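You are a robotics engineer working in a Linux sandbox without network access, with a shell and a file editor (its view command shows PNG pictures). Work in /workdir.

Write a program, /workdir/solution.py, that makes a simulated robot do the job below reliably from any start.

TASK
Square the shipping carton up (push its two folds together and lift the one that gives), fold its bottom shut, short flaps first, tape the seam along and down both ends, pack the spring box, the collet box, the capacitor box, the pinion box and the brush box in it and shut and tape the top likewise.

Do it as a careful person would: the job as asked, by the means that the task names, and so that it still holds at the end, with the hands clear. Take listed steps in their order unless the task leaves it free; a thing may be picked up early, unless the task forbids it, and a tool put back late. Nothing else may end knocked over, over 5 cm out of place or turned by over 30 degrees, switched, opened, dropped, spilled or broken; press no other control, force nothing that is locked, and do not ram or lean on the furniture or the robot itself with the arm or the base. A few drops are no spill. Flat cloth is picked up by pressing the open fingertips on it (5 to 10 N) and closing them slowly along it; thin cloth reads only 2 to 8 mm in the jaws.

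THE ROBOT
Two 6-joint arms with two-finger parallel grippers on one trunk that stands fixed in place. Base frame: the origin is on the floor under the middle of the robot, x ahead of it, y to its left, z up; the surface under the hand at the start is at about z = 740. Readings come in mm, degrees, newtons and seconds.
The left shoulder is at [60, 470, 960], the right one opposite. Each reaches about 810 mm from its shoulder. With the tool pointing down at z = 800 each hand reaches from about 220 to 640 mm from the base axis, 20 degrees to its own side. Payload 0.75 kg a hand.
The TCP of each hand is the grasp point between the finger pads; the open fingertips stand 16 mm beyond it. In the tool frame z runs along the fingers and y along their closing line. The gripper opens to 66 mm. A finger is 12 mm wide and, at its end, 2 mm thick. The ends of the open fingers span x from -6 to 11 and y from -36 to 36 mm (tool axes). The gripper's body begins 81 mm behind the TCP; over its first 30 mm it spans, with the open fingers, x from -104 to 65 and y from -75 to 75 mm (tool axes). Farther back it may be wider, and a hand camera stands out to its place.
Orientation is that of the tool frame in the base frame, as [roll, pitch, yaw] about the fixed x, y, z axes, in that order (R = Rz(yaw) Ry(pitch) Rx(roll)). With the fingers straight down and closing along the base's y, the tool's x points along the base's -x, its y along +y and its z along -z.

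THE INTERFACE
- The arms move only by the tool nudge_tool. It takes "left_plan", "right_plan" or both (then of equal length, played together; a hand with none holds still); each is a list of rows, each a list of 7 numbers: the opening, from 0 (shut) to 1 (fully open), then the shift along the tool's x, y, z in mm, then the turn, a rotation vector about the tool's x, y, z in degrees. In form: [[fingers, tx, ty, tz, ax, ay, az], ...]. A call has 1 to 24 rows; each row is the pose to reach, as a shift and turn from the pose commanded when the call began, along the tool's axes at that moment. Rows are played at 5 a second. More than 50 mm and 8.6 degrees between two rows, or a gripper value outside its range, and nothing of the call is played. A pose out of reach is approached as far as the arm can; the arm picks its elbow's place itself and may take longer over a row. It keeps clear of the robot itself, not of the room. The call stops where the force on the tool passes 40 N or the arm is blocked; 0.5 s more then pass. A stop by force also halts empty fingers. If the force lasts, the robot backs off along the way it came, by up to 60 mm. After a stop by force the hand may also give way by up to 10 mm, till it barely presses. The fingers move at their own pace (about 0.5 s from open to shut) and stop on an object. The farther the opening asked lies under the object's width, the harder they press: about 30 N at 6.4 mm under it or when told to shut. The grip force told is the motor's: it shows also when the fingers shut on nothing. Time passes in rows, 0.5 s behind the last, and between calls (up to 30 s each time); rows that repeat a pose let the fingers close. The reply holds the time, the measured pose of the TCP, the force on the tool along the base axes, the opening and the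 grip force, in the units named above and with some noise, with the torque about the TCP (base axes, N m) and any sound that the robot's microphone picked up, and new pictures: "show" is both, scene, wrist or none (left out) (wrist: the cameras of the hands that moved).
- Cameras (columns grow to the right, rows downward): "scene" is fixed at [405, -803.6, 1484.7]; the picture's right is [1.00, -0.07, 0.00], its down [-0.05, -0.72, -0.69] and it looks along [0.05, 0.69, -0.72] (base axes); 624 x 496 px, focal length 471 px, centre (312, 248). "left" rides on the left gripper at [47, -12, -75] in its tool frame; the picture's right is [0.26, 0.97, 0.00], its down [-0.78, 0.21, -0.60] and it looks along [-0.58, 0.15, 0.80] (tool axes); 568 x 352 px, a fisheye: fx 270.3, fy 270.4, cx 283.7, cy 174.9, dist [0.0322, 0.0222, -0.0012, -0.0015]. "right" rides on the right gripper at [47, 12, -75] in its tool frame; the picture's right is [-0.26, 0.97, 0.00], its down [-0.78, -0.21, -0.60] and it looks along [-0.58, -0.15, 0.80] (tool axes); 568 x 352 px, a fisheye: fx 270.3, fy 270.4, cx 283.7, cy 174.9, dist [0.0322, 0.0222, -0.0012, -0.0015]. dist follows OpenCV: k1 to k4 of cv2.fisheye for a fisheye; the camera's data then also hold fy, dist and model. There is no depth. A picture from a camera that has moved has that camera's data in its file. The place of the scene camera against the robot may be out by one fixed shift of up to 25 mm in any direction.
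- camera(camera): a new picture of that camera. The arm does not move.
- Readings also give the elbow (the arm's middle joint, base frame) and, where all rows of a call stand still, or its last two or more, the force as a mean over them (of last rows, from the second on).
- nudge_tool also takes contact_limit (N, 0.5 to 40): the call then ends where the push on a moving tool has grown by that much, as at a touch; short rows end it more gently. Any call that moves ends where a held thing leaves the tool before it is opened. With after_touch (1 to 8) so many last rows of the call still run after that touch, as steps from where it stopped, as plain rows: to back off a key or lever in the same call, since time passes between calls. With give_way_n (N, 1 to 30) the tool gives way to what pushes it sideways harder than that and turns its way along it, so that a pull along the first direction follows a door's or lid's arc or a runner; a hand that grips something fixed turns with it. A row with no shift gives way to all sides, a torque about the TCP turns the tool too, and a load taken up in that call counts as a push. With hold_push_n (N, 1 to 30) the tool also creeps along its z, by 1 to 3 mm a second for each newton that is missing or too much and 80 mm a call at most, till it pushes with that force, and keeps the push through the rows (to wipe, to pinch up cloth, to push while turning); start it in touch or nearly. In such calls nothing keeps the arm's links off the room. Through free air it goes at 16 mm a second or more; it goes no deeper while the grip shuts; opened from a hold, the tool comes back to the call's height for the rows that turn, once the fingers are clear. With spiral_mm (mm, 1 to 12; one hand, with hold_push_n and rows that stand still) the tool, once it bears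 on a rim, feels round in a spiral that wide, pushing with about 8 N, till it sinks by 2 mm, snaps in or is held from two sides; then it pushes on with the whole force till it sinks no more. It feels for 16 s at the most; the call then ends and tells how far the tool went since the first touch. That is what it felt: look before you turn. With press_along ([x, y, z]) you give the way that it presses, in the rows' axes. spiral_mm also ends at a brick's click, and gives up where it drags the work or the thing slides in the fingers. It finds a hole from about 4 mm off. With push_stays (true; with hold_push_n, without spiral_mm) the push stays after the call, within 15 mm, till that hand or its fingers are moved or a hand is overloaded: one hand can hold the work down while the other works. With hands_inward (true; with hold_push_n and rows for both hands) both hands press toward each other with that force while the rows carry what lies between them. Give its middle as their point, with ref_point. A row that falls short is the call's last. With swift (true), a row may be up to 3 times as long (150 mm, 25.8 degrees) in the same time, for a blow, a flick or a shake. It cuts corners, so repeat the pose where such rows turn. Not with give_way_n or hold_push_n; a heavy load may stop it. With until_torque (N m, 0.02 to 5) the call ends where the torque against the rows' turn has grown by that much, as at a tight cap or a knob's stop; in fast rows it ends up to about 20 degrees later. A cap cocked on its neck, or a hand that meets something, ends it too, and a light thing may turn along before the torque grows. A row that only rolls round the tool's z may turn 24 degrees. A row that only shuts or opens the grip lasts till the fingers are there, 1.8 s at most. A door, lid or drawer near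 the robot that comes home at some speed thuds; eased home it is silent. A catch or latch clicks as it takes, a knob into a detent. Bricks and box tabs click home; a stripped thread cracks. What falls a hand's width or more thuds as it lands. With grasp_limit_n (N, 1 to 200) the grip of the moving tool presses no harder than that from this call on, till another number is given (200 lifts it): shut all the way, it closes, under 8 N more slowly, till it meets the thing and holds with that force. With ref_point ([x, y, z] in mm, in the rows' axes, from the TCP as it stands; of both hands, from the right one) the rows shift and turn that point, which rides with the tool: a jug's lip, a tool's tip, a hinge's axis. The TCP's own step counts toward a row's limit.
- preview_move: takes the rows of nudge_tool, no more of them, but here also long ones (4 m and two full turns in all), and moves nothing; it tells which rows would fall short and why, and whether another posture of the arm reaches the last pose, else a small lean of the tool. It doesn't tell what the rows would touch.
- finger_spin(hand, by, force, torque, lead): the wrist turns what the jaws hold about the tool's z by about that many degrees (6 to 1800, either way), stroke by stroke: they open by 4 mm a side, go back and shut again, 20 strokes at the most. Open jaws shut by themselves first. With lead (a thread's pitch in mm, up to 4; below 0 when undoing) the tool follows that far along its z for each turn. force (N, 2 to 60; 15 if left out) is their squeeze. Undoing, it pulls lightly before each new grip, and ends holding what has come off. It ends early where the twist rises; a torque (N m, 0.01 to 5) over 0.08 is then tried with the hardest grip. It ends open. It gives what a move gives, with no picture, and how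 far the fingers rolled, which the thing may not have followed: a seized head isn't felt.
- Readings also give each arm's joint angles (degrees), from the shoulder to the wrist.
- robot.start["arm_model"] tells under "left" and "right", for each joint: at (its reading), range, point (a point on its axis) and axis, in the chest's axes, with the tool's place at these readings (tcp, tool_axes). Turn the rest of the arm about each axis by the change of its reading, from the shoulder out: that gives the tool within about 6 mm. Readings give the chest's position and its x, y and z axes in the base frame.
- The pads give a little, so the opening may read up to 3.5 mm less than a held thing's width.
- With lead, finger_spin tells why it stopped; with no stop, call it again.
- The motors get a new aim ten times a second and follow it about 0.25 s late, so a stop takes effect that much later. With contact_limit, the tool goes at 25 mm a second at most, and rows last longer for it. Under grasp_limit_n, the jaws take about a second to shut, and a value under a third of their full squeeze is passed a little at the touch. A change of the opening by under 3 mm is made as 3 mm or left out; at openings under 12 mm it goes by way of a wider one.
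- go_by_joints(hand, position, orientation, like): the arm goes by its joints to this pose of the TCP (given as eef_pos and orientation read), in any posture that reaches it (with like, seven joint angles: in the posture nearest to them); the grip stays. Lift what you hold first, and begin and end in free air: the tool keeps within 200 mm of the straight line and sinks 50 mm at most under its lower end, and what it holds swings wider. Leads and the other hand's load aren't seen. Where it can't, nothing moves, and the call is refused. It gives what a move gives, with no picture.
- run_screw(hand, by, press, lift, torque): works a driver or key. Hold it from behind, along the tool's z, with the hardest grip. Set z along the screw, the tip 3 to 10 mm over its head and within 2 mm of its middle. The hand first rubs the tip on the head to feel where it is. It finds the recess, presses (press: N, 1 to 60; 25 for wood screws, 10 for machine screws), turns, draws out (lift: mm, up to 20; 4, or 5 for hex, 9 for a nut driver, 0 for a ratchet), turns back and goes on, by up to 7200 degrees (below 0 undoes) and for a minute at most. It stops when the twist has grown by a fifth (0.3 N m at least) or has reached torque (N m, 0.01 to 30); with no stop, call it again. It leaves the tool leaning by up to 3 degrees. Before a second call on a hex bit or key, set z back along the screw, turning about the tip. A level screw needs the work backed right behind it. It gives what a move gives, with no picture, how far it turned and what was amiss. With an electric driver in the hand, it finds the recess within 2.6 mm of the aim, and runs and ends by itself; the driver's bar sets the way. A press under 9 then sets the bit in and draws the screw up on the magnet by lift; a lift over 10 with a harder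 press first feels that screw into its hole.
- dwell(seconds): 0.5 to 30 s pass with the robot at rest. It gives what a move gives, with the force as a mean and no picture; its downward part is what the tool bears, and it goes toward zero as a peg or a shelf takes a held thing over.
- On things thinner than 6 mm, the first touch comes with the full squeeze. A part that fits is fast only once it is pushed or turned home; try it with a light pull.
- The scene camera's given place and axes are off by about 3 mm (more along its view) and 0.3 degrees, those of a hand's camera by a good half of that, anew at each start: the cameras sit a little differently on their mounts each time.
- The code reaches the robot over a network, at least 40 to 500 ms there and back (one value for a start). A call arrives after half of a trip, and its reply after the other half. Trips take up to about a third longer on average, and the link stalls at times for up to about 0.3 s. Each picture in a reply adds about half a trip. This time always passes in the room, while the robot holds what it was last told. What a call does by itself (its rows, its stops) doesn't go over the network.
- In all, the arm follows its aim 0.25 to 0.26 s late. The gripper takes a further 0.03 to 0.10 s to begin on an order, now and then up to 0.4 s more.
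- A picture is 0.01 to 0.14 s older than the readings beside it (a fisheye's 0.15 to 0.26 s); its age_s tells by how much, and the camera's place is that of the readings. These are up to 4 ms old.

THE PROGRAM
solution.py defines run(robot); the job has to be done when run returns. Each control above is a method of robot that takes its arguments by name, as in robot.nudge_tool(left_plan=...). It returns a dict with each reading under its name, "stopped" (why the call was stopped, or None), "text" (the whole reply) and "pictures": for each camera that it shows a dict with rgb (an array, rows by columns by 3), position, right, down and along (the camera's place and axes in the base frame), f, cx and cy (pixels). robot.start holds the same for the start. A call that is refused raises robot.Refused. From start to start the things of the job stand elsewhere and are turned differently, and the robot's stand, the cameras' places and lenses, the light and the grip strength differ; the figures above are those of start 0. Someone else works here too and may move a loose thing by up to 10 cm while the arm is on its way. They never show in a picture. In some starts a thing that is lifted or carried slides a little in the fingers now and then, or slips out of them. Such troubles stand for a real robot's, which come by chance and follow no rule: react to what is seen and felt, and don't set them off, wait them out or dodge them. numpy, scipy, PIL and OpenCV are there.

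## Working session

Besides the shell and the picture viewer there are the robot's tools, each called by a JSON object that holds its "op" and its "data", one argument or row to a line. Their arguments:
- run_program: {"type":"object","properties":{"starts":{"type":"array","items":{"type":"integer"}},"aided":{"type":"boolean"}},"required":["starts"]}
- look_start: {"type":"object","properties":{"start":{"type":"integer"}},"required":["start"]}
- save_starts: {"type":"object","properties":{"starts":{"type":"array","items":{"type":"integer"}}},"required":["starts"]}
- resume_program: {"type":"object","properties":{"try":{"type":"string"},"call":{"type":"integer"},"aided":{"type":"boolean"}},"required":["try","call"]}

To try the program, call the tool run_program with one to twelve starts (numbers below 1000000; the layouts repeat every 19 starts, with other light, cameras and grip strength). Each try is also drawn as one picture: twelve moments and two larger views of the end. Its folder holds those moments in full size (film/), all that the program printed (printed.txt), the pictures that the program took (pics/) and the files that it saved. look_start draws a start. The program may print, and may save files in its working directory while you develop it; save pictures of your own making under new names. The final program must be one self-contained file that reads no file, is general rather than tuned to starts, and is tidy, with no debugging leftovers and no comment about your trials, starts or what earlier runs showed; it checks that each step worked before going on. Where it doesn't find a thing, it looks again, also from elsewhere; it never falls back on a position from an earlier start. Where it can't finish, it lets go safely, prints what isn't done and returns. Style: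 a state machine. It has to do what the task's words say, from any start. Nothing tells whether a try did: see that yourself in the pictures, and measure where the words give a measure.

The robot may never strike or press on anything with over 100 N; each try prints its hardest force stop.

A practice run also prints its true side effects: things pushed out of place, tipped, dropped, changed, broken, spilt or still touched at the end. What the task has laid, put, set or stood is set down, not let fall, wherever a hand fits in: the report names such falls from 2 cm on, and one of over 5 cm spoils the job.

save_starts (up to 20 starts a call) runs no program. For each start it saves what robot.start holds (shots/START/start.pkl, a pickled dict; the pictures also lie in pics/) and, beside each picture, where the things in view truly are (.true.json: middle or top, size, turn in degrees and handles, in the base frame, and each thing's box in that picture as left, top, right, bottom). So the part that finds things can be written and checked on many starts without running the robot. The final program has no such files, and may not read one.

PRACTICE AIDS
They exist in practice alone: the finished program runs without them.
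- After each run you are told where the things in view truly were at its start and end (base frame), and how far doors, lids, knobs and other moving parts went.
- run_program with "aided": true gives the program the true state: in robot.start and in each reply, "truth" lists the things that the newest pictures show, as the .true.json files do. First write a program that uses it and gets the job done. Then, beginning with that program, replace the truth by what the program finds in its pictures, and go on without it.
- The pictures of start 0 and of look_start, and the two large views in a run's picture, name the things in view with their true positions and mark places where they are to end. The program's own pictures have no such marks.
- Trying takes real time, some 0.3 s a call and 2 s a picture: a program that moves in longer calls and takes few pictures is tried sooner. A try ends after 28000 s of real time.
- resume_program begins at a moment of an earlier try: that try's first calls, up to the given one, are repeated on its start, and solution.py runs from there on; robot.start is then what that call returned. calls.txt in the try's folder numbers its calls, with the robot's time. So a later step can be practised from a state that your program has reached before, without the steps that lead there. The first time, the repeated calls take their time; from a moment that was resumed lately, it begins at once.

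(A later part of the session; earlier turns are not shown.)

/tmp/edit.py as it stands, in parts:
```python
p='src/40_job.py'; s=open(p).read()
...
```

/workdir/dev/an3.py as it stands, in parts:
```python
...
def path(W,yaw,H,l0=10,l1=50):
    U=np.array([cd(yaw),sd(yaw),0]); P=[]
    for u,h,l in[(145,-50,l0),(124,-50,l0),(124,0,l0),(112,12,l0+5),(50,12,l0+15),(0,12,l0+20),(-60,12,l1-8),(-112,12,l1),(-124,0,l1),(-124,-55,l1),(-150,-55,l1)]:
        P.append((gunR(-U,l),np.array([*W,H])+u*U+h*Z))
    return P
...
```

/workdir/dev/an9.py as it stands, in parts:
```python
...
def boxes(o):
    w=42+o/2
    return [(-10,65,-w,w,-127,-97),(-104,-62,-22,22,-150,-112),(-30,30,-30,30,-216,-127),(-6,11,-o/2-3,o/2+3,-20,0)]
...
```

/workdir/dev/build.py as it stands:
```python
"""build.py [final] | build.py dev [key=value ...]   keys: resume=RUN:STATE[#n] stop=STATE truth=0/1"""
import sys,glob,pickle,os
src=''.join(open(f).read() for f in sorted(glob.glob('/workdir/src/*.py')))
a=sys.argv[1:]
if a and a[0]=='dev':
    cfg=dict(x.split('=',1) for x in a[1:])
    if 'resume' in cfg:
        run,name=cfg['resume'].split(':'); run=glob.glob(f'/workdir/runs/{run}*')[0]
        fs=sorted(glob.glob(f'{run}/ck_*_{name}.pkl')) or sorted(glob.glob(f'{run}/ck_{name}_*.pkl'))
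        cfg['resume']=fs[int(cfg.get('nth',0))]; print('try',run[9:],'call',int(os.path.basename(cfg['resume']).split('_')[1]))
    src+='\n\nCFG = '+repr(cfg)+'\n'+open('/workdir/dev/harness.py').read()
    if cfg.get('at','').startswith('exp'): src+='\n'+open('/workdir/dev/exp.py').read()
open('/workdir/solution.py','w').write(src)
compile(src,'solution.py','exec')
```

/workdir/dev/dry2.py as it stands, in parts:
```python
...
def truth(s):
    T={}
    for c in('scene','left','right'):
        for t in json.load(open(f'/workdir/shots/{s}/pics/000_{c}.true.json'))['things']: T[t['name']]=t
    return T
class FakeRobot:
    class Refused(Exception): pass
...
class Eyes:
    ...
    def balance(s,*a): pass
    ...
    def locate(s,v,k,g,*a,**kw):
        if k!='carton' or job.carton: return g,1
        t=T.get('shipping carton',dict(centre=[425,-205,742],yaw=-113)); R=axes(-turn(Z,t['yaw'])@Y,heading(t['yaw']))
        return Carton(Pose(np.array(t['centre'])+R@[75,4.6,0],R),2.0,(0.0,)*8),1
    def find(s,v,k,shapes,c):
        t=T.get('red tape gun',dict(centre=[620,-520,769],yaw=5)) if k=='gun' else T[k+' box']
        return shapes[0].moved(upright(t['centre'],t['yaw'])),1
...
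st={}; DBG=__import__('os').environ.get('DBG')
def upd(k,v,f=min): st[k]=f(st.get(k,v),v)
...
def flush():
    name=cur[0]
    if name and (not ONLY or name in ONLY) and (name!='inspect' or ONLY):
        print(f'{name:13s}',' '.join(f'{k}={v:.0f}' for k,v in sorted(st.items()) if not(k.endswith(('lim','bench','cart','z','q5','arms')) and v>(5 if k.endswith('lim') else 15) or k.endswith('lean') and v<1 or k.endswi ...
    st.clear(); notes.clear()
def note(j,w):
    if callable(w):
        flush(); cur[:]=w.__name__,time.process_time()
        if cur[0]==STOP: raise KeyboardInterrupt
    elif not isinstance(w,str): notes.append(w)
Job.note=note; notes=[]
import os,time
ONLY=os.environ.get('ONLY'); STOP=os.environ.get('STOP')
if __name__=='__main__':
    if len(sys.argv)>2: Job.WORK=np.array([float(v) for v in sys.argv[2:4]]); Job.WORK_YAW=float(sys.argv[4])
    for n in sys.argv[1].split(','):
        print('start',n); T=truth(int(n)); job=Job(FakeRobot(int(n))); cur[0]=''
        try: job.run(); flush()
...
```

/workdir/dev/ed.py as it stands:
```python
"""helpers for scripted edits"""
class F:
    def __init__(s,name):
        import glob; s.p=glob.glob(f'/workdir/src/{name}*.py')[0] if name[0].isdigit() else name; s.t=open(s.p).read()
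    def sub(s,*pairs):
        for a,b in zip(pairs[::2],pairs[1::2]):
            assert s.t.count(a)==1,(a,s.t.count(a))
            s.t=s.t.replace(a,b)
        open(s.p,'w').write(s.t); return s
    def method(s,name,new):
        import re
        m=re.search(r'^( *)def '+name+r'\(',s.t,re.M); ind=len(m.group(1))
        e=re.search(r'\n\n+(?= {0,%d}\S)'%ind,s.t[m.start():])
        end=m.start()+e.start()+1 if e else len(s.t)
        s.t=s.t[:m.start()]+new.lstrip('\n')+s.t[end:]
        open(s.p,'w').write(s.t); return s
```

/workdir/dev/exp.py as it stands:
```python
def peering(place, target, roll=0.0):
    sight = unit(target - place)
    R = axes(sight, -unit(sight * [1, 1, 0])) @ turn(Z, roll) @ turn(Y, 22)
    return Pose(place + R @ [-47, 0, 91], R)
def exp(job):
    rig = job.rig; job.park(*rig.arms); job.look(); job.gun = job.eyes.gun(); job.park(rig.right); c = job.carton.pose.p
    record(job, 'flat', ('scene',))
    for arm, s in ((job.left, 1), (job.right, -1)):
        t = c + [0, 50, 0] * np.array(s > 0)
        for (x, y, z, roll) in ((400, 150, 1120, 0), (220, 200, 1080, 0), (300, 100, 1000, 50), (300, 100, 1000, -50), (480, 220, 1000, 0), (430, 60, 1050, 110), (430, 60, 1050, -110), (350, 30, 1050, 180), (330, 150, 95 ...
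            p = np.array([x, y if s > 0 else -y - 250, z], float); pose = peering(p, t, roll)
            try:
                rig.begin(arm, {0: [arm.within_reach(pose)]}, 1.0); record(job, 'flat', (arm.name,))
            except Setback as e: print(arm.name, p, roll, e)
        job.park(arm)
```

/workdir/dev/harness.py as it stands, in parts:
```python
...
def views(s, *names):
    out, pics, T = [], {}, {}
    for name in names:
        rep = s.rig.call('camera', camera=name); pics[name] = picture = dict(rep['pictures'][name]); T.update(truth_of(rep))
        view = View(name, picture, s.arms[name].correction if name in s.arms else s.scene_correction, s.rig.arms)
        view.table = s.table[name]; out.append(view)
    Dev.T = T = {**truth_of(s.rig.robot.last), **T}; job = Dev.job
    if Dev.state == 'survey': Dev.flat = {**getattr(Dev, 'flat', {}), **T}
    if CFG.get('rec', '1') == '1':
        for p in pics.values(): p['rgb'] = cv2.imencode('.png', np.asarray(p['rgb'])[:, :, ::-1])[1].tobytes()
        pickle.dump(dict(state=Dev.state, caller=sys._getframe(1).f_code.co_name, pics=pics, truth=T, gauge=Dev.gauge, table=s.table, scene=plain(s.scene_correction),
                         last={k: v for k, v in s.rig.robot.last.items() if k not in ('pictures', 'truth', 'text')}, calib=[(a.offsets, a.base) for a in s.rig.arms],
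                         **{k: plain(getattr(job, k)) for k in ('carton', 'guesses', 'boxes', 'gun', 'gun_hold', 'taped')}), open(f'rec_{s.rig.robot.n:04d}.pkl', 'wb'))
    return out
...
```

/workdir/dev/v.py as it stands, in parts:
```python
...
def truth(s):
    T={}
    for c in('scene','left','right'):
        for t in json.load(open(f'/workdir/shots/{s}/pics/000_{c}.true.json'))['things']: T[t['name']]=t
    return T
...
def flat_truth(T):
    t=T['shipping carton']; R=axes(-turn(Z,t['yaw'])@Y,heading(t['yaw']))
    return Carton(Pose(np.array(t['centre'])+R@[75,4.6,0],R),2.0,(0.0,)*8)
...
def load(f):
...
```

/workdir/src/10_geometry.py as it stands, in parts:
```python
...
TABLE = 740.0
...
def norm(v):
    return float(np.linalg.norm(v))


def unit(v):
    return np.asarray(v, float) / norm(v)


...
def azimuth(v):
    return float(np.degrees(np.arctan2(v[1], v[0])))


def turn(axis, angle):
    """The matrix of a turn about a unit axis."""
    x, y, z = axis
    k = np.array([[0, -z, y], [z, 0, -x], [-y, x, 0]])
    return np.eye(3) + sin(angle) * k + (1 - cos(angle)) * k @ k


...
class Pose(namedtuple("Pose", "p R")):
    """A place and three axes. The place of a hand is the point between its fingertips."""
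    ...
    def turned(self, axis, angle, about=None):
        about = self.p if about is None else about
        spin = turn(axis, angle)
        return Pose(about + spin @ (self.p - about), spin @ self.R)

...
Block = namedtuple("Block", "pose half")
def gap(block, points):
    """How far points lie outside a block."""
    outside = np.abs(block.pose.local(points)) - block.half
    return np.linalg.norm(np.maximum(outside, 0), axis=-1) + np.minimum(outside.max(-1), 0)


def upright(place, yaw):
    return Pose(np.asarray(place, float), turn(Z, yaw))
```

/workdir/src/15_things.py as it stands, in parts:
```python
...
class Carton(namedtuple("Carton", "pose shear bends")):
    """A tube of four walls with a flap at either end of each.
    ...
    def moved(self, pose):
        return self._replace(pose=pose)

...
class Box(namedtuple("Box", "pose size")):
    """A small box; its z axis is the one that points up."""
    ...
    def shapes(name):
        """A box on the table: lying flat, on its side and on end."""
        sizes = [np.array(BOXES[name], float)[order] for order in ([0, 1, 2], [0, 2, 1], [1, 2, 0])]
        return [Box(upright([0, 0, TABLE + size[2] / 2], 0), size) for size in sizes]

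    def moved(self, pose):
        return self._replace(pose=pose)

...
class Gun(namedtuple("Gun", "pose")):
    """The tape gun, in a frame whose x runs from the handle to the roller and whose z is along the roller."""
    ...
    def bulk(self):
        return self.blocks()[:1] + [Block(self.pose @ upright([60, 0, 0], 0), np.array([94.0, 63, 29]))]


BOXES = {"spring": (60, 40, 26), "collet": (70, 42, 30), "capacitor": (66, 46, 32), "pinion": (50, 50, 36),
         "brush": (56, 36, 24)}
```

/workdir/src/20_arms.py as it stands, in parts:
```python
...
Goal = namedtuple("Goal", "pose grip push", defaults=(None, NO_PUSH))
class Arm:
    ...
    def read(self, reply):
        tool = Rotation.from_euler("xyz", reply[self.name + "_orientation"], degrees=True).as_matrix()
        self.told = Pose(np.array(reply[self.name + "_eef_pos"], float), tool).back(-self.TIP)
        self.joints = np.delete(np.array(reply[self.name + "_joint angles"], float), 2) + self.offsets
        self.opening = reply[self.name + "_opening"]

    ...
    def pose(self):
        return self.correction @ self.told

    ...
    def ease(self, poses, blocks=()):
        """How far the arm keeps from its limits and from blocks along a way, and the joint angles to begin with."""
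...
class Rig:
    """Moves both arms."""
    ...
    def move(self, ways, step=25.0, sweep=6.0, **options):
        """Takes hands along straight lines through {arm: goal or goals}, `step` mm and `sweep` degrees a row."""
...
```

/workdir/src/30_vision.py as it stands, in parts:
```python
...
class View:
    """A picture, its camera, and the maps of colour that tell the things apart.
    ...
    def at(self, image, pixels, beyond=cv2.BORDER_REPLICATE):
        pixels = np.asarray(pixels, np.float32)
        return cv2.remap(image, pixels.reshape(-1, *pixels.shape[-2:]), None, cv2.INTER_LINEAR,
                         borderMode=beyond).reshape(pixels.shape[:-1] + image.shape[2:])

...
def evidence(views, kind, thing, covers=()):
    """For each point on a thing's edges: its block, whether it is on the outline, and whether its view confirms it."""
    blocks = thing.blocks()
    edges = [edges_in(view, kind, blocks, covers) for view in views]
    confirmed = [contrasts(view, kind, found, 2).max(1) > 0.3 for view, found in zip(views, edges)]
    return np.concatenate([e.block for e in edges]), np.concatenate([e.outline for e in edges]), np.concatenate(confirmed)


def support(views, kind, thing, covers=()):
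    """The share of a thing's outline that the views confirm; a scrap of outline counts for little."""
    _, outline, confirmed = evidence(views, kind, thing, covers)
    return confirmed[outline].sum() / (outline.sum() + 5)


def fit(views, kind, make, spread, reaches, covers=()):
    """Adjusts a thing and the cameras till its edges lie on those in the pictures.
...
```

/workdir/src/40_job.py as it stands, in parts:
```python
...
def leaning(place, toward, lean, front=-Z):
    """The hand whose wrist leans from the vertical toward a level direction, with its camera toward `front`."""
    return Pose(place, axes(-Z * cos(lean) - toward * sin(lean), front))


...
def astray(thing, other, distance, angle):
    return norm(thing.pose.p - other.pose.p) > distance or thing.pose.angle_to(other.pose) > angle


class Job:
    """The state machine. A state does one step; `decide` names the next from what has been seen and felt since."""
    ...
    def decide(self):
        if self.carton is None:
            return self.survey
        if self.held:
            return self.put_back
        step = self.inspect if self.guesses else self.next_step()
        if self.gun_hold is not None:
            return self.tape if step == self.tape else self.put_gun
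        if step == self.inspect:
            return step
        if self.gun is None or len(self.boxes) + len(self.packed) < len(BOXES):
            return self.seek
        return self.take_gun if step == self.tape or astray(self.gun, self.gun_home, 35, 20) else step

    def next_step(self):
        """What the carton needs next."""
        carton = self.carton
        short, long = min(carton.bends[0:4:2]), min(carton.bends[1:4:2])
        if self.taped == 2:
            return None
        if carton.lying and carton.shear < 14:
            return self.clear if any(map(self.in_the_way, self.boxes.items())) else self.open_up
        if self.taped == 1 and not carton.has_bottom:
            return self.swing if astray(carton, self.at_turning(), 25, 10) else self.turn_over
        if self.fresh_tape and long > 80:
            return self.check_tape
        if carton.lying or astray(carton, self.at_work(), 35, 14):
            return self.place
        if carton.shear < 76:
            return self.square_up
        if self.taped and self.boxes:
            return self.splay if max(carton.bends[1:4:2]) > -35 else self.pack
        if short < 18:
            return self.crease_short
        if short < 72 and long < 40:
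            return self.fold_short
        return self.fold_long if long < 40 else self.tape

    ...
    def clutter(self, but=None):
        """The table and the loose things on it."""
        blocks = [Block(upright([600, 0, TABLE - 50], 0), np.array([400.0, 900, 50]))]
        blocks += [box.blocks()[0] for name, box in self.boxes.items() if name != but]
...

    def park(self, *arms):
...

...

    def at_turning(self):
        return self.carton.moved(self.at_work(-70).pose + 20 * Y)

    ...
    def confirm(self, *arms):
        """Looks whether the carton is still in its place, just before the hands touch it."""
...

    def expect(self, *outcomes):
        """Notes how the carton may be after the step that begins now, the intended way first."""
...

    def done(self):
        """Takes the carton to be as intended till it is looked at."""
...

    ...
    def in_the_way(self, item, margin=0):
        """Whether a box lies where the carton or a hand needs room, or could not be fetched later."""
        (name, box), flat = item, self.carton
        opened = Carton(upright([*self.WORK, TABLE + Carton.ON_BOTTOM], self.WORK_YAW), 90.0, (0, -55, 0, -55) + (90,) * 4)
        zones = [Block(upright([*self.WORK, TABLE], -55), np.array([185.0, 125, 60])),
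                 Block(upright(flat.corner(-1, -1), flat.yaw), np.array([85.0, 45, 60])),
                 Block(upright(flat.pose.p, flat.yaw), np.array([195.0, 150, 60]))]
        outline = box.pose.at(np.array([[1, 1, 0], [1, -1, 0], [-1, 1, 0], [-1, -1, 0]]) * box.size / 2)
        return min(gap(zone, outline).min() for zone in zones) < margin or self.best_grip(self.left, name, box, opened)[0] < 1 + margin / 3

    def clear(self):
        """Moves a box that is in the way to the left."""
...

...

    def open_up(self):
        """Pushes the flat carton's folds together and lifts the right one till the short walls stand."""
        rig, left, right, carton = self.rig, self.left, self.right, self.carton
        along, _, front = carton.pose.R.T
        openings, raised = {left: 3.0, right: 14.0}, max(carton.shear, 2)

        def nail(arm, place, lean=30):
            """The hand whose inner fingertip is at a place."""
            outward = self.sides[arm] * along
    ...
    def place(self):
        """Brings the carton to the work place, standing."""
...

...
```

View /tmp/m.png

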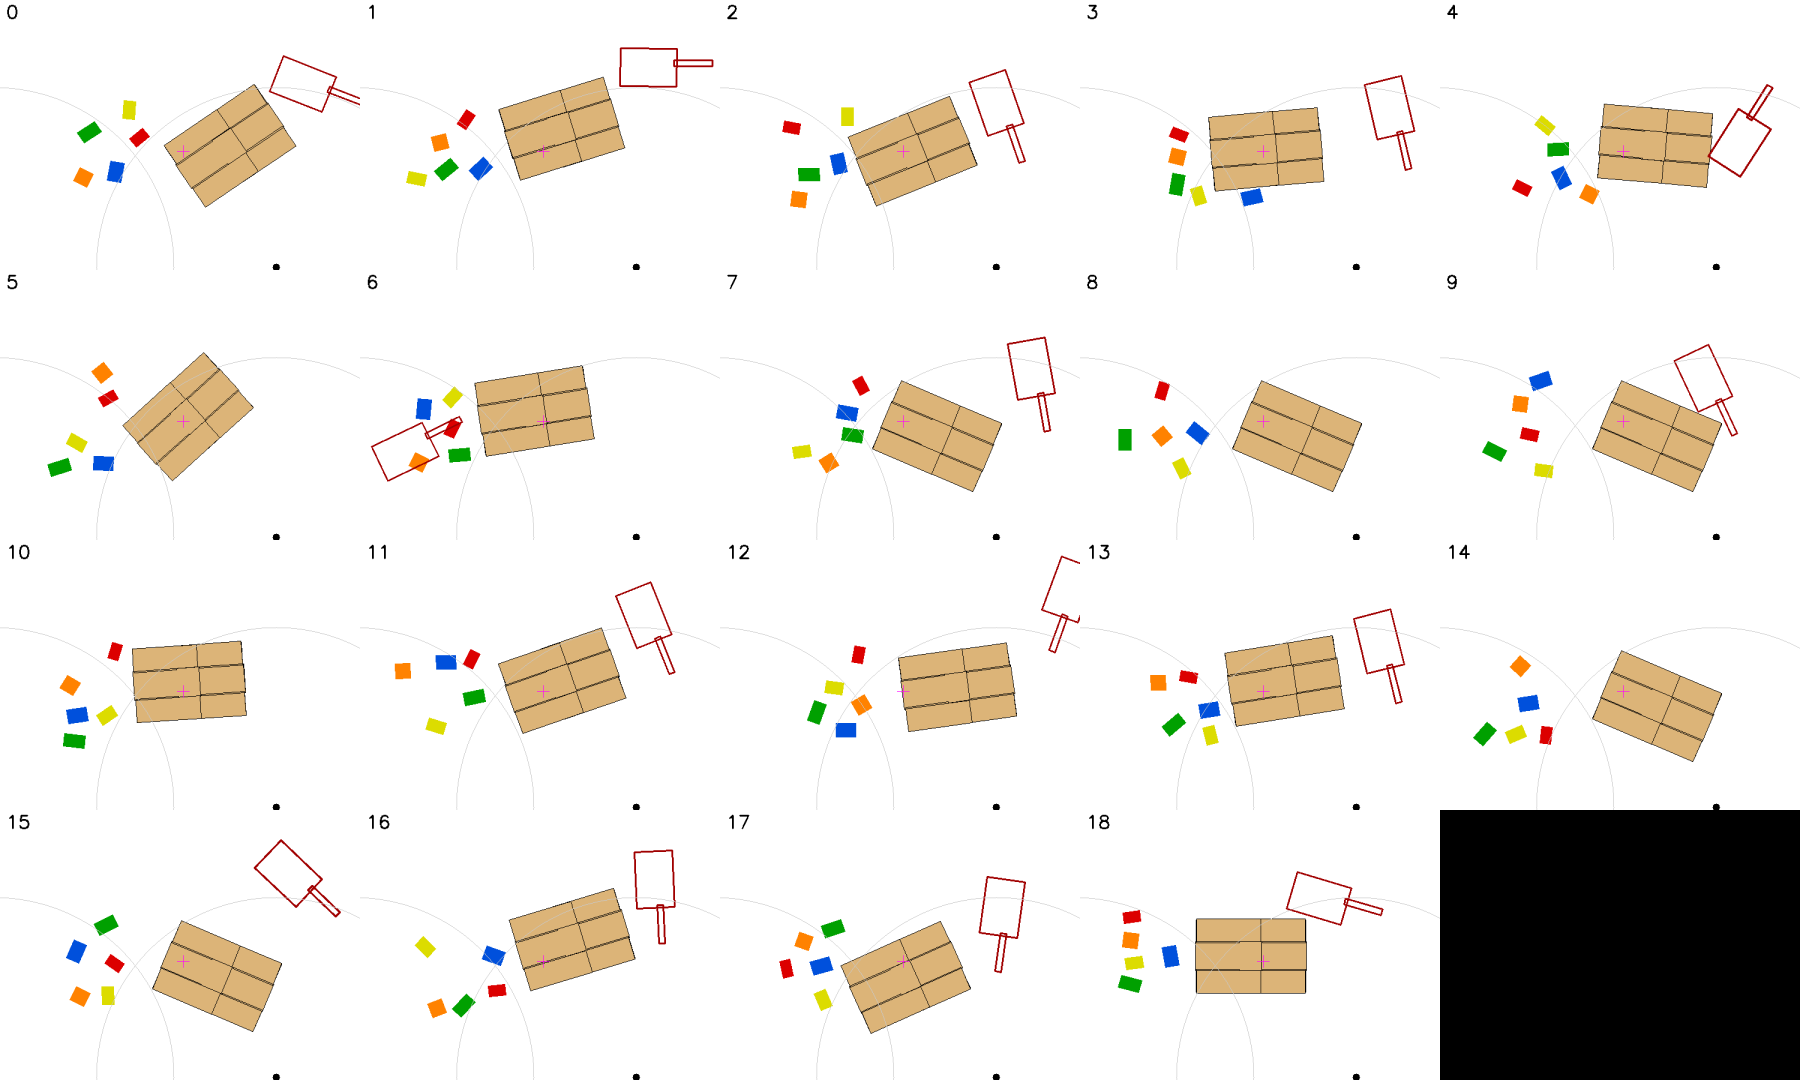

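```bash
cd /workdir; cat > /tmp/t8.py <<'E'
exec(open('/workdir/dev/v.py').read())
L={}
for s in range(19):
    T=truth(s)
    class FR: start=pickle.load(open(f'/workdir/shots/{s}/start.pkl','rb'))
    rig=Rig(FR); E=Eyes(rig); V=[View(n,FR.start['pictures'][n],I,rig.arms) for n in('scene','right')]; E.balance(V[:1],())
    flat = Carton(upright([460, -220, TABLE + 6.6], -80) @ Pose(np.zeros(3), turn(X, 90)), 2.0, (0.0,) * 8)
    c,sh=E.locate(V[:1],'carton',flat,radius=240,turns=range(-48,49,8))
    off=np.median([E.find(V[:1],k,Box.shapes(k)[:1],())[0].pose.p-T[k+' box']['centre'] for k in('spring','pinion','collet') if E.find(V[:1],k,Box.shapes(k)[:1],())[0]],0)
    c=c.moved(c.pose-off)
    gs=[]
    for v in V:
        g,gsh=E.find([v],'gun',[Gun(upright([0,0,TABLE+29],0))],())
        if g: gs.append((v.name,(g.pose.p-off*(v.name=='scene'))[:2].round(),round(azimuth(g.pose.R[:,0])),round(gsh,2)))
    print(s,'%.2f'%sh,c.pose.p[:2].round(),round(c.yaw),(flat_truth(T).pose.p[:2].round(),T['shipping carton']['yaw']) if 'shipping carton' in T else '',gs)
    L[s]=dict(centre=c.pose.at([-75,-4.6,0]).tolist(),yaw=c.yaw)
json.dump(L,open('/workdir/dev/flats.json','w'))
E
python /tmp/t8.py; grep -rho "red tape gun middle \[[^]]*\], turned [-0-9.]*" runs/*/ 2>/dev/null | sort | uniq -c | head
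```

```text
0 0.97 [ 463. -321.] -57 (array([ 464., -316.]), -56.0) [('scene', array([ 641., -626.]), 69, np.float64(0.82)), ('right', array([409., 246.]), -162, np.float64(0.65))]
1 0.97 [ 511. -223.] -75 (array([ 521., -223.]), -73.0) [('scene', array([ 721., -574.]), 89, np.float64(0.83)), ('right', array([506., 139.]), 80, np.float64(0.72))]
2 0.97 [ 443. -205.] -69 (array([ 446., -193.]), -68.0) [('scene', array([ 561., -509.]), 19, np.float64(0.92)), ('right', array([ 842., -190.]), -88, np.float64(0.2))]
3 0.91 [ 447. -169.] -86 (array([ 453., -171.]), -85.0) [('scene', array([ 538., -605.]), 13, np.float64(0.94)), ('right', array([ 843., -370.]), -90, np.float64(0.26))]
4 0.97 [ 465. -265.] -95 (array([ 464., -268.]), -95.0) [('scene', array([ 536., -580.]), 147, np.float64(0.76)), ('right', array([ 774., -437.]), -134, np.float64(0.32))]
5 0.87 [ 458. -181.] -48 (array([ 461., -177.]), -48.0) [('scene', array([ 570., -438.]), 162, np.float64(0.41))]
6 0.97 [ 475. -148.] -81 (array([ 480., -131.]), -81.0) [('scene', array([353., 235.]), 116, np.float64(0.74)), ('right', array([802., -95.]), -144, np.float64(0.28))]
7 0.97 [ 444. -273.] -112  [('scene', array([ 570., -621.]), 10, np.float64(0.83))]
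8 0.97 [ 507. -211.] -85  [('scene', array([ 581., -514.]), 0, np.float64(0.55)), ('right', array([276., 126.]), 14, np.float64(0.7))]
9 0.97 [ 447. -156.] -94  [('scene', array([ 520., -472.]), 25, np.float64(0.97)), ('right', array([ 809., -147.]), -139, np.float64(0.27))]
10 0.87 [ 473. -180.] -87 (array([ 476., -181.]), -86.0) [('scene', array([521., 247.]), -177, np.float64(0.28)), ('right', array([334., 103.]), -17, np.float64(0.45))]
11 0.92 [ 477. -223.] -72 (array([ 480., -224.]), -71.0) [('scene', array([ 652., -517.]), 22, np.float64(0.96)), ('right', array([ 702., -524.]), 78, np.float64(0.89))]
12 0.95 [ 459. -343.] -82 (array([ 459., -342.]), -82.0) [('scene', array([ 721., -684.]), -20, np.float64(0.72)), ('right', array([ 685., -623.]), -14, np.float64(0.86))]
13 0.95 [ 478. -230.] -81 (array([ 480., -231.]), -81.0) [('scene', array([ 557., -544.]), 14, np.float64(0.96)), ('right', array([ 874., -372.]), -98, np.float64(0.25))]
14 0.96 [ 453. -116.] -97  [('scene', array([249., 143.]), -52, np.float64(0.29)), ('right', array([222.,  88.]), -13, np.float64(0.44))]
15 0.96 [ 487. -222.] -75  [('scene', array([ 712., -558.]), 47, np.float64(0.85))]
16 0.96 [ 516. -255.] -73 (array([ 518., -258.]), -73.0) [('scene', array([ 638., -535.]), 2, np.float64(0.94)), ('right', array([ 598., -522.]), -18, np.float64(0.8))]
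17 0.97 [ 391. -171.] -66 (array([ 393., -170.]), -66.0) [('scene', array([ 562., -494.]), -8, np.float64(0.8)), ('right', array([283., 160.]), -28, np.float64(0.25))]
18 0.97 [ 461. -126.] -90 (array([ 463., -120.]), -90.0) [('scene', array([ 630., -419.]), 73, np.float64(0.7)), ('right', array([468., 320.]), -101, np.float64(0.65))]
```

```bash
cd /workdir; python - <<'E'
d=open('dev/dry2.py').read()
d=d.replace("t=T.get('shipping carton',dict(centre=[425,-205,742],yaw=-113))","t=T['shipping carton']")
d=d.replace("    return T\nclass FakeRobot","    T.setdefault('shipping carton',json.load(open('/workdir/dev/flats.json'))[str(s)])\n    G={0:(640,-610,10),2:(561,-509,19),3:(538,-605,13),7:(570,-621,10),8:(581,-514,0),9:(520,-472,25),16:(638,-535,2),17:(562,-494,-8),18:(600,-430,5),5:(580,-440,10),1:(690,-560,10),15:(690,-550,20)}\n    if s in G: T.setdefault('red tape gun',dict(centre=[*G[s][:2],769],yaw=G[s][2]))\n    return T\nclass FakeRobot")
d=d.replace("Job.note=note; notes=[]","""Job.note=note; notes=[]
bg=Rig.begin
def begin(rig,arm,ways,grip=None,avoid=(),enough=25):
    c=bg(rig,arm,ways,grip,avoid,enough)
    if sys._getframe(1).f_code.co_name!='peer': upd(arm.name[0]+'ease',arm.ease(ways[c],avoid)[0])
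    return c
Rig.begin=begin""").replace("k.endswith('lean') and v<1","k.endswith('ease') and v>10 or k.endswith('lean') and v<1")
open('dev/dry2.py','w').write(d)
E
cat > /tmp/t9.py <<'E'
__name__='x'; exec(open('/workdir/dev/dry2.py').read())
T=truth(18)
for x,y in((420,-150),(450,-150),(420,-110),(450,-110),(450,-190),(420,-190),(480,-150)):
  out=f'{x},{y}: '
  for yaw in(-45,-60,-75,-90,-105,-118):
    job=Job(FakeRobot(18)); job.carton=Carton(upright([x,y,TABLE+6.6],yaw)@Pose(np.zeros(3),turn(X,90)),2.0,(0.0,)*8); job.park(*job.rig.arms); st.clear()
    try:
        job.open_up(); a=dict(st); st.clear(); job.place()
        out+=f"| {yaw}: l{a['lease']:.0f} r{a['rease']:.0f} ln{max(a['llean'],a['rlean']):.0f} q{a['rq5']:.0f} c{st['rease']:.0f} "
    except Setback as e: out+=f'| {yaw} {str(e)[:14]} '
  print(out)
E
timeout 500 python /tmp/t9.py
```

```text
420,-150: | -45 the left arm f | -60: l-2 r25 ln0 q70 c9 | -75: l8 r25 ln0 q55 c12 | -90: l24 r25 ln0 q41 c12 | -105: l19 r20 ln0 q29 c12 | -118: l1 r13 ln8 q21 c12 
450,-150: | -45: l7 r-0 ln13 q80 c13 | -60: l0 r19 ln0 q75 c11 | -75: l11 r25 ln0 q59 c12 | -90: l25 r25 ln0 q44 c12 | -105: l14 r22 ln0 q31 c13 | -118: l-7 r13 ln15 q22 c13 
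420,-110: | -45 the left arm f | -60: l-7 r24 ln0 q69 c12 | -75: l7 r25 ln0 q53 c12 | -90: l24 r25 ln0 q39 c12 | -105: l24 r17 ln0 q27 c12 | -118: l8 r9 ln2 q18 c12 
450,-110: | -45: l2 r-3 ln14 q77 c13 | -60: l-4 r18 ln0 q75 c10 | -75: l10 r25 ln0 q57 c12 | -90: l25 r25 ln0 q42 c13 | -105: l19 r19 ln0 q28 c13 | -118: l-0 r10 ln9 q19 c13 
450,-190: | -45: l13 r1 ln12 q84 c13 | -60: l5 r20 ln0 q77 c13 | -75: l14 r25 ln0 q60 c12 | -90: l23 r25 ln0 q46 c12 | -105: l8 r24 ln3 q33 c13 | -118 the left arm f 
420,-190: | -45 the left arm f | -60: l3 r25 ln0 q71 c13 | -75: l10 r25 ln0 q57 c12 | -90: l25 r25 ln0 q43 c12 | -105: l14 r23 ln0 q32 c12 | -118: l-6 r16 ln15 q25 c12 
480,-150: | -45 the right arm  | -60: l3 r11 ln0 q82 c13 | -75: l15 r25 ln0 q63 c12 | -90: l24 r25 ln0 q47 c13 | -105: l7 r23 ln3 q33 c13 | -118 the left arm f 
```

```bash
cd /workdir; python - <<'E'
import sys; sys.path.insert(0,'/workdir/dev')
from ed import F
F('40').sub('''            return self.clear if any(map(self.in_the_way, self.boxes.items())) else self.open_up
''','''            if any(map(self.in_the_way, self.boxes.items())):
                return self.clear
            return self.slide if carton.shear < 6 and astray(carton, self.at_opening(), 22, 7) else self.open_up
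''','''    def at_turning(self):''','''    def at_opening(self):
        """The flat carton at the nearest place where both hands reach its folds, clear of the tape gun."""
        flat = self.carton
        place = np.clip(flat.pose.p, [435, -185, 0], [470, -110, 1000])
        pose = Pose(place, flat.pose.R).turned(Z, np.clip(flat.yaw, -97, -82) - flat.yaw)
        while pose.p[1] < -70 and min(gap(block, pose.at([275, 0, 0])) for block in self.gun.bulk()) < 55:
            pose = pose + 5 * Y
        return flat.moved(pose)

    def at_turning(self):''',
'''        (name, box), flat = item, self.carton
''','''        (name, box), flat = item, self.at_opening()
''','''                 Block(upright(flat.pose.p, flat.yaw), np.array([195.0, 150, 60]))]
''','''                 Block(upright(flat.pose.at([0, 0, 50]), flat.yaw), np.array([195.0, 190, 60])),
                 Block(upright(self.carton.pose.p, self.carton.yaw), np.array([195.0, 135, 60]))]
''','''    def open_up(self):''','''    def slide(self):
        """Drags the flat carton under two fingertips to where it is opened."""
        rig, carton, target = self.rig, self.carton, self.at_opening()

        def hand(arm, stage, choice):
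            (lean, facing), place = choice, stage.pose.at([130 * self.sides[arm], 5, 30])
            return leaning(place, unit((arm.shoulder - place) * [1, 1, 0]), lean, facing * Z)

        choices = list(itertools.product((10, 20, 28, 35), (-1, 1)))
        chosen = {arm: rig.begin(arm, {c: [hand(arm, carton, c) + 70 * Z, hand(arm, carton, c), hand(arm, target, c)] for c in choices},
                                 0.0, self.clutter(), enough=15) for arm in rig.arms}
        self.confirm(*rig.arms)
        self.expect(target)
        rig.move({arm: hand(arm, carton, chosen[arm]) + 20 * Z for arm in rig.arms})
        rig.move({arm: Goal(hand(arm, carton, chosen[arm]), push=-5 * Z) for arm in rig.arms}, step=8)
        self.note(list(chosen.values()))
        goals = {arm: hand(arm, target, chosen[arm]) for arm in rig.arms}
        rig.move({arm: Goal(goal, push=2 * unit(goal.p - arm.target.p + 0.1) - 5 * Z) for arm, goal in goals.items()}, step=10)
        self.note("dragged")
        rig.move({arm: [arm.pose + 10 * Z, arm.pose + 70 * Z] for arm in rig.arms}, step=15)
        self.done()

    def open_up(self):''',
'''        step = self.inspect if self.guesses else self.next_step()
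        if self.gun_hold is not None:
            return self.tape if step == self.tape else self.put_gun
        if step == self.inspect:
            return step
        if self.gun is None or len(self.boxes) + len(self.packed) < len(BOXES):
            return self.seek
''','''        if self.gun_hold is not None:
            return self.tape if not self.guesses and self.next_step() == self.tape else self.put_gun
        if self.guesses:
            return self.inspect
        if self.gun is None or len(self.boxes) + len(self.packed) < len(BOXES):
            return self.seek
        step = self.next_step()
''')
F('30').method('support','''
def support(views, kind, thing, covers=()):
    """The share of a thing's outline that the views confirm. A scrap counts for little, the gun's handle for half."""
    block, outline, confirmed = evidence(views, kind, thing, covers)
    parts = [outline & (block == 0), outline & (block > 0)] if kind == "gun" else [outline]
    return np.mean([confirmed[part].sum() / (part.sum() + 5) for part in parts])
''')
E
STOP=square_up timeout 550 python dev/dry2.py 0,1,2,3,4,5,6,7,8,9,10,11,12,13,14,15,16,17,18 | grep -v "^survey\|^seek" | sed -e "s/('down'.*//; s/'picked', //" | cut -c1-110
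```

```text
start 0
clear         lz=-26 [('capacitor', (0, 0, 0)), 
clear         lz=-29 [('spring', (2, 35, -12)), 
clear         lz=-30 [('brush', (0, -24, 0)), 
slide: the left arm is too short
slide          [] 0s
slide: the left arm is too short
slide          [] 0s
slide: the left arm is too short
slide          [] 0s
slide: the left arm is too short
slide          [] 0s
slide: the left arm is too short
Giving up at 'slide': the bottom is not shut and taped; the spring box is not packed; the collet box is not pa
slide          [] 0s
start 1
clear         lz=-26 [('capacitor', (0, 0, 0)), 
slide         llim=4 [[(35, -1), (10, -1)]] 0s
open_up        [
place         rbench=9 [(35, 0, -55, 1)] 0s
start 2
clear         lz=-27 [('collet', (0, 0, 0)), 
clear         lz=-26 [('capacitor', (0, 0, 0)), 
clear         lz=-29 [('spring', (0, -35, -12)), 
slide          [[(20, -1), (10, -1)]] 0s
open_up        [
place          [(45, 0, -55, 1)] 0s
start 3
clear         lz=-24 [('pinion', (0, 0, 0)), 
clear         lz=-26 [('capacitor', (0, -24, 0)), 
open_up        [
place          [(45, 0, -55, 1)] 0s
start 4
clear         llim=4 lz=-29 [('spring', (2, 24, -12)), 
clear         lz=-27 [('collet', (0, 0, 0)), 
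clear         lz=-26 [('capacitor', (0, 0, 0)), 
clear         lz=-24 [('pinion', (0, 0, 0)), 
slide         lease=7 llean=4 llim=0 [[(35, -1), (10, -1)]] 0s
open_up        [
place          [(45, 20, -55, 1)] 0s
start 5
clear         lease=9 lz=-24 [('pinion', (0, 24, 0)), 
clear         lz=-26 [('capacitor', (0, 0, 0)), 
clear         lz=-30 [('brush', (0, 12, 0)), 
slide          [[(20, -1), (10, -1)]] 0s
open_up        [
place         rbench=9 [(35, 20, -55, 1)] 0s
start 6
clear         lz=-30 [('brush', (0, 0, 0)), 
open_up        [
place         rbench=14 [(35, 0, -55, 1)] 0s
start 7
clear         lz=-26 [('capacitor', (0, 12, 0)), 
clear         lz=-27 [('collet', (0, 0, 0)), 
clear         llim=3 lz=-30 [('brush', (3, -35, 12)), 
slide         lease=2 llean=12 llim=0 rease=8 [[(35, -1), (10, -1)]] 0s
open_up        [
place         rbench=12 [(45, 20, -55, 1)] 0s
start 8
clear         lz=-26 [('capacitor', (0, 0, 0)), 
slide         llim=2 [[(28, -1), (10, -1)]] 0s
open_up        [
place         rbench=8 [(35, 0, -55, 1)] 0s
start 9
clear         lz=-24 [('pinion', (0, 0, 0)), 
clear         lz=-26 [('capacitor', (0, -24, 0)), 
clear         lz=-29 [('spring', (0, 0, 0)), 
slide          [[(10, -1), (10, -1)]] 0s
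open_up        [
place          [(45, 20, -55, 1)] 0s
start 10
open_up        [
place         rbench=10 [(35, 0, -55, 1)] 0s
start 11
clear         lz=-27 [('collet', (0, 0, 0)), 
slide          [[(28, -1), (10, -1)]] 0s
open_up        [
place         rbench=9 [(35, 0, -55, 1)] 0s
start 12
clear         lz=-29 [('spring', (0, 0, 0)), 
clear         llim=3 lz=-30 [('brush', (2, 35, -12)), 
clear         lz=-24 [('pinion', (0, -12, 0)), 
slide: the left arm is too short
slide          [] 0s
slide: the left arm is too short
slide          [] 0s
slide: the left arm is too short
slide          [] 0s
slide: the left arm is too short
slide          [] 0s
slide: the left arm is too short
Giving up at 'slide': the bottom is not shut and taped; the spring box is not packed; the collet box is not pa
slide          [] 0s
start 13
clear         lz=-30 [('brush', (0, 0, 0)), 
clear         lz=-26 [('capacitor', (0, 0, 0)), 
clear         lz=-29 [('spring', (0, 0, 0)), 
slide         llim=3 [[(28, -1), (10, -1)]] 0s
open_up        [
place         rbench=9 [(35, 0, -55, 1)] 0s
start 14
clear         lz=-30 [('brush', (0, 0, 0)), 
open_up        [
place          [(45, 20, -55, 1)] 0s
start 15
clear         lz=-30 [('brush', (0, 0, 0)), 
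slide         llim=5 [[(28, -1), (10, -1)]] 0s
open_up        [
place         rbench=9 [(35, 0, -55, 1)] 0s
start 16
clear         lz=-26 [('capacitor', (0, -24, 0)), 
clear         lz=-30 [('brush', (0, 0, 0)), 
slide         lease=5 llean=8 llim=1 [[(35, -1), (10, -1)]] 0s
open_up        [
place         rbench=9 [(35, 0, -55, 1)] 0s
start 17
clear         lz=-26 [('capacitor', (0, 0, 0)), 
clear         lz=-27 [('collet', (0, 24, 0)), 
slide          [[(10, -1), (10, -1)]] 0s
open_up        [
place         rbench=12 [(45, 0, -55, 1)] 0s
start 18
clear         lz=-26 [('capacitor', (0, 0, 0)), 
open_up        [
place          [(45, 20, -55, 1)] 0s
```

```bash
cd /workdir; python - <<'E'
import sys; sys.path.insert(0,'/workdir/dev')
from ed import F
F('40').method('slide','''
    def slide(self):
        """Drags the flat carton under the fingertips to where it is opened; from afar, first with the right hand alone."""
        rig, carton, target, arms = self.rig, self.carton, self.at_opening(), self.rig.arms
        if norm(carton.pose.at([-130, 0, 30]) - self.left.shoulder) > 715:
            target, arms = carton.moved(Pose(target.pose.p + 30 * Y, carton.pose.R)), [self.right]

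        def hand(arm, stage, choice):
            (lean, facing), place = choice, stage.pose.at([130 * self.sides[arm] * (len(arms) - 1), 5, 30])
            return leaning(place, unit((arm.shoulder - place) * [1, 1, 0]), lean, facing * Z)

        choices = list(itertools.product((10, 20, 28, 35), (-1, 1)))
        self.park(*[arm for arm in rig.arms if arm not in arms])
        chosen = {arm: rig.begin(arm, {c: [hand(arm, carton, c) + 70 * Z, hand(arm, carton, c), hand(arm, target, c)] for c in choices},
                                 0.0 if len(arms) > 1 else 1.0, self.clutter(), enough=15) for arm in arms}
        self.confirm(*arms)
        self.expect(target)
        rig.move({arm: hand(arm, carton, chosen[arm]) + 20 * Z for arm in arms})
        rig.move({arm: Goal(hand(arm, carton, chosen[arm]), push=-5 * Z) for arm in arms}, step=8)
        self.note(list(chosen.values()))
        goals = {arm: hand(arm, target, chosen[arm]) for arm in arms}
        rig.move({arm: Goal(goal, push=2 * unit(goal.p - arm.target.p + 0.1) - 5 * Z) for arm, goal in goals.items()}, step=10)
        self.note("dragged")
        rig.move({arm: [arm.pose + 10 * Z, arm.pose + 70 * Z] for arm in arms}, step=15)
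        self.done()
''')
E
STOP=square_up timeout 550 python dev/dry2.py 0,4,7,12 | grep -v "^survey\|^seek" | sed -e "s/('down'.*//; s/'picked', //" | cut -c1-110; python dev/build.py dev stop=crease_short
```

```text
start 0
clear         lz=-26 [('capacitor', (0, 0, 0)), 
clear         lz=-29 [('spring', (2, 35, -12)), 
clear         lz=-30 [('brush', (0, -24, 0)), 
slide          [[(10, -1)]] 0s
slide          [[(20, -1), (10, -1)]] 0s
open_up        [
place         rbench=5 [(35, 0, -55, 1)] 0s
start 4
clear         llim=4 lz=-29 [('spring', (2, 24, -12)), 
clear         lz=-27 [('collet', (0, 0, 0)), 
clear         lz=-26 [('capacitor', (0, 0, 0)), 
clear         lz=-24 [('pinion', (0, 0, 0)), 
slide          [[(10, -1)]] 0s
open_up        [
place          [(45, 20, -55, 1)] 0s
start 7
clear         lz=-26 [('capacitor', (0, 12, 0)), 
clear         lz=-27 [('collet', (0, 0, 0)), 
clear         llim=3 lz=-30 [('brush', (3, -35, 12)), 
slide          [[(10, -1)]] 0s
clear         lz=-24 [('pinion', (0, 0, 0)), 
slide          [[(20, -1), (10, -1)]] 0s
open_up        [
place         rbench=12 [(45, 20, -55, 1)] 0s
start 12
clear         lz=-29 [('spring', (0, 0, 0)), 
clear         llim=3 lz=-30 [('brush', (2, 35, -12)), 
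clear         lz=-24 [('pinion', (0, -12, 0)), 
slide          [[(10, -1)]] 0s
clear         lz=-27 [('collet', (0, 0, 0)), 
clear         lz=-26 [('capacitor', (0, 0, 0)), 
open_up        [
place         rbench=2 [(35, 0, -55, 1)] 0s
```

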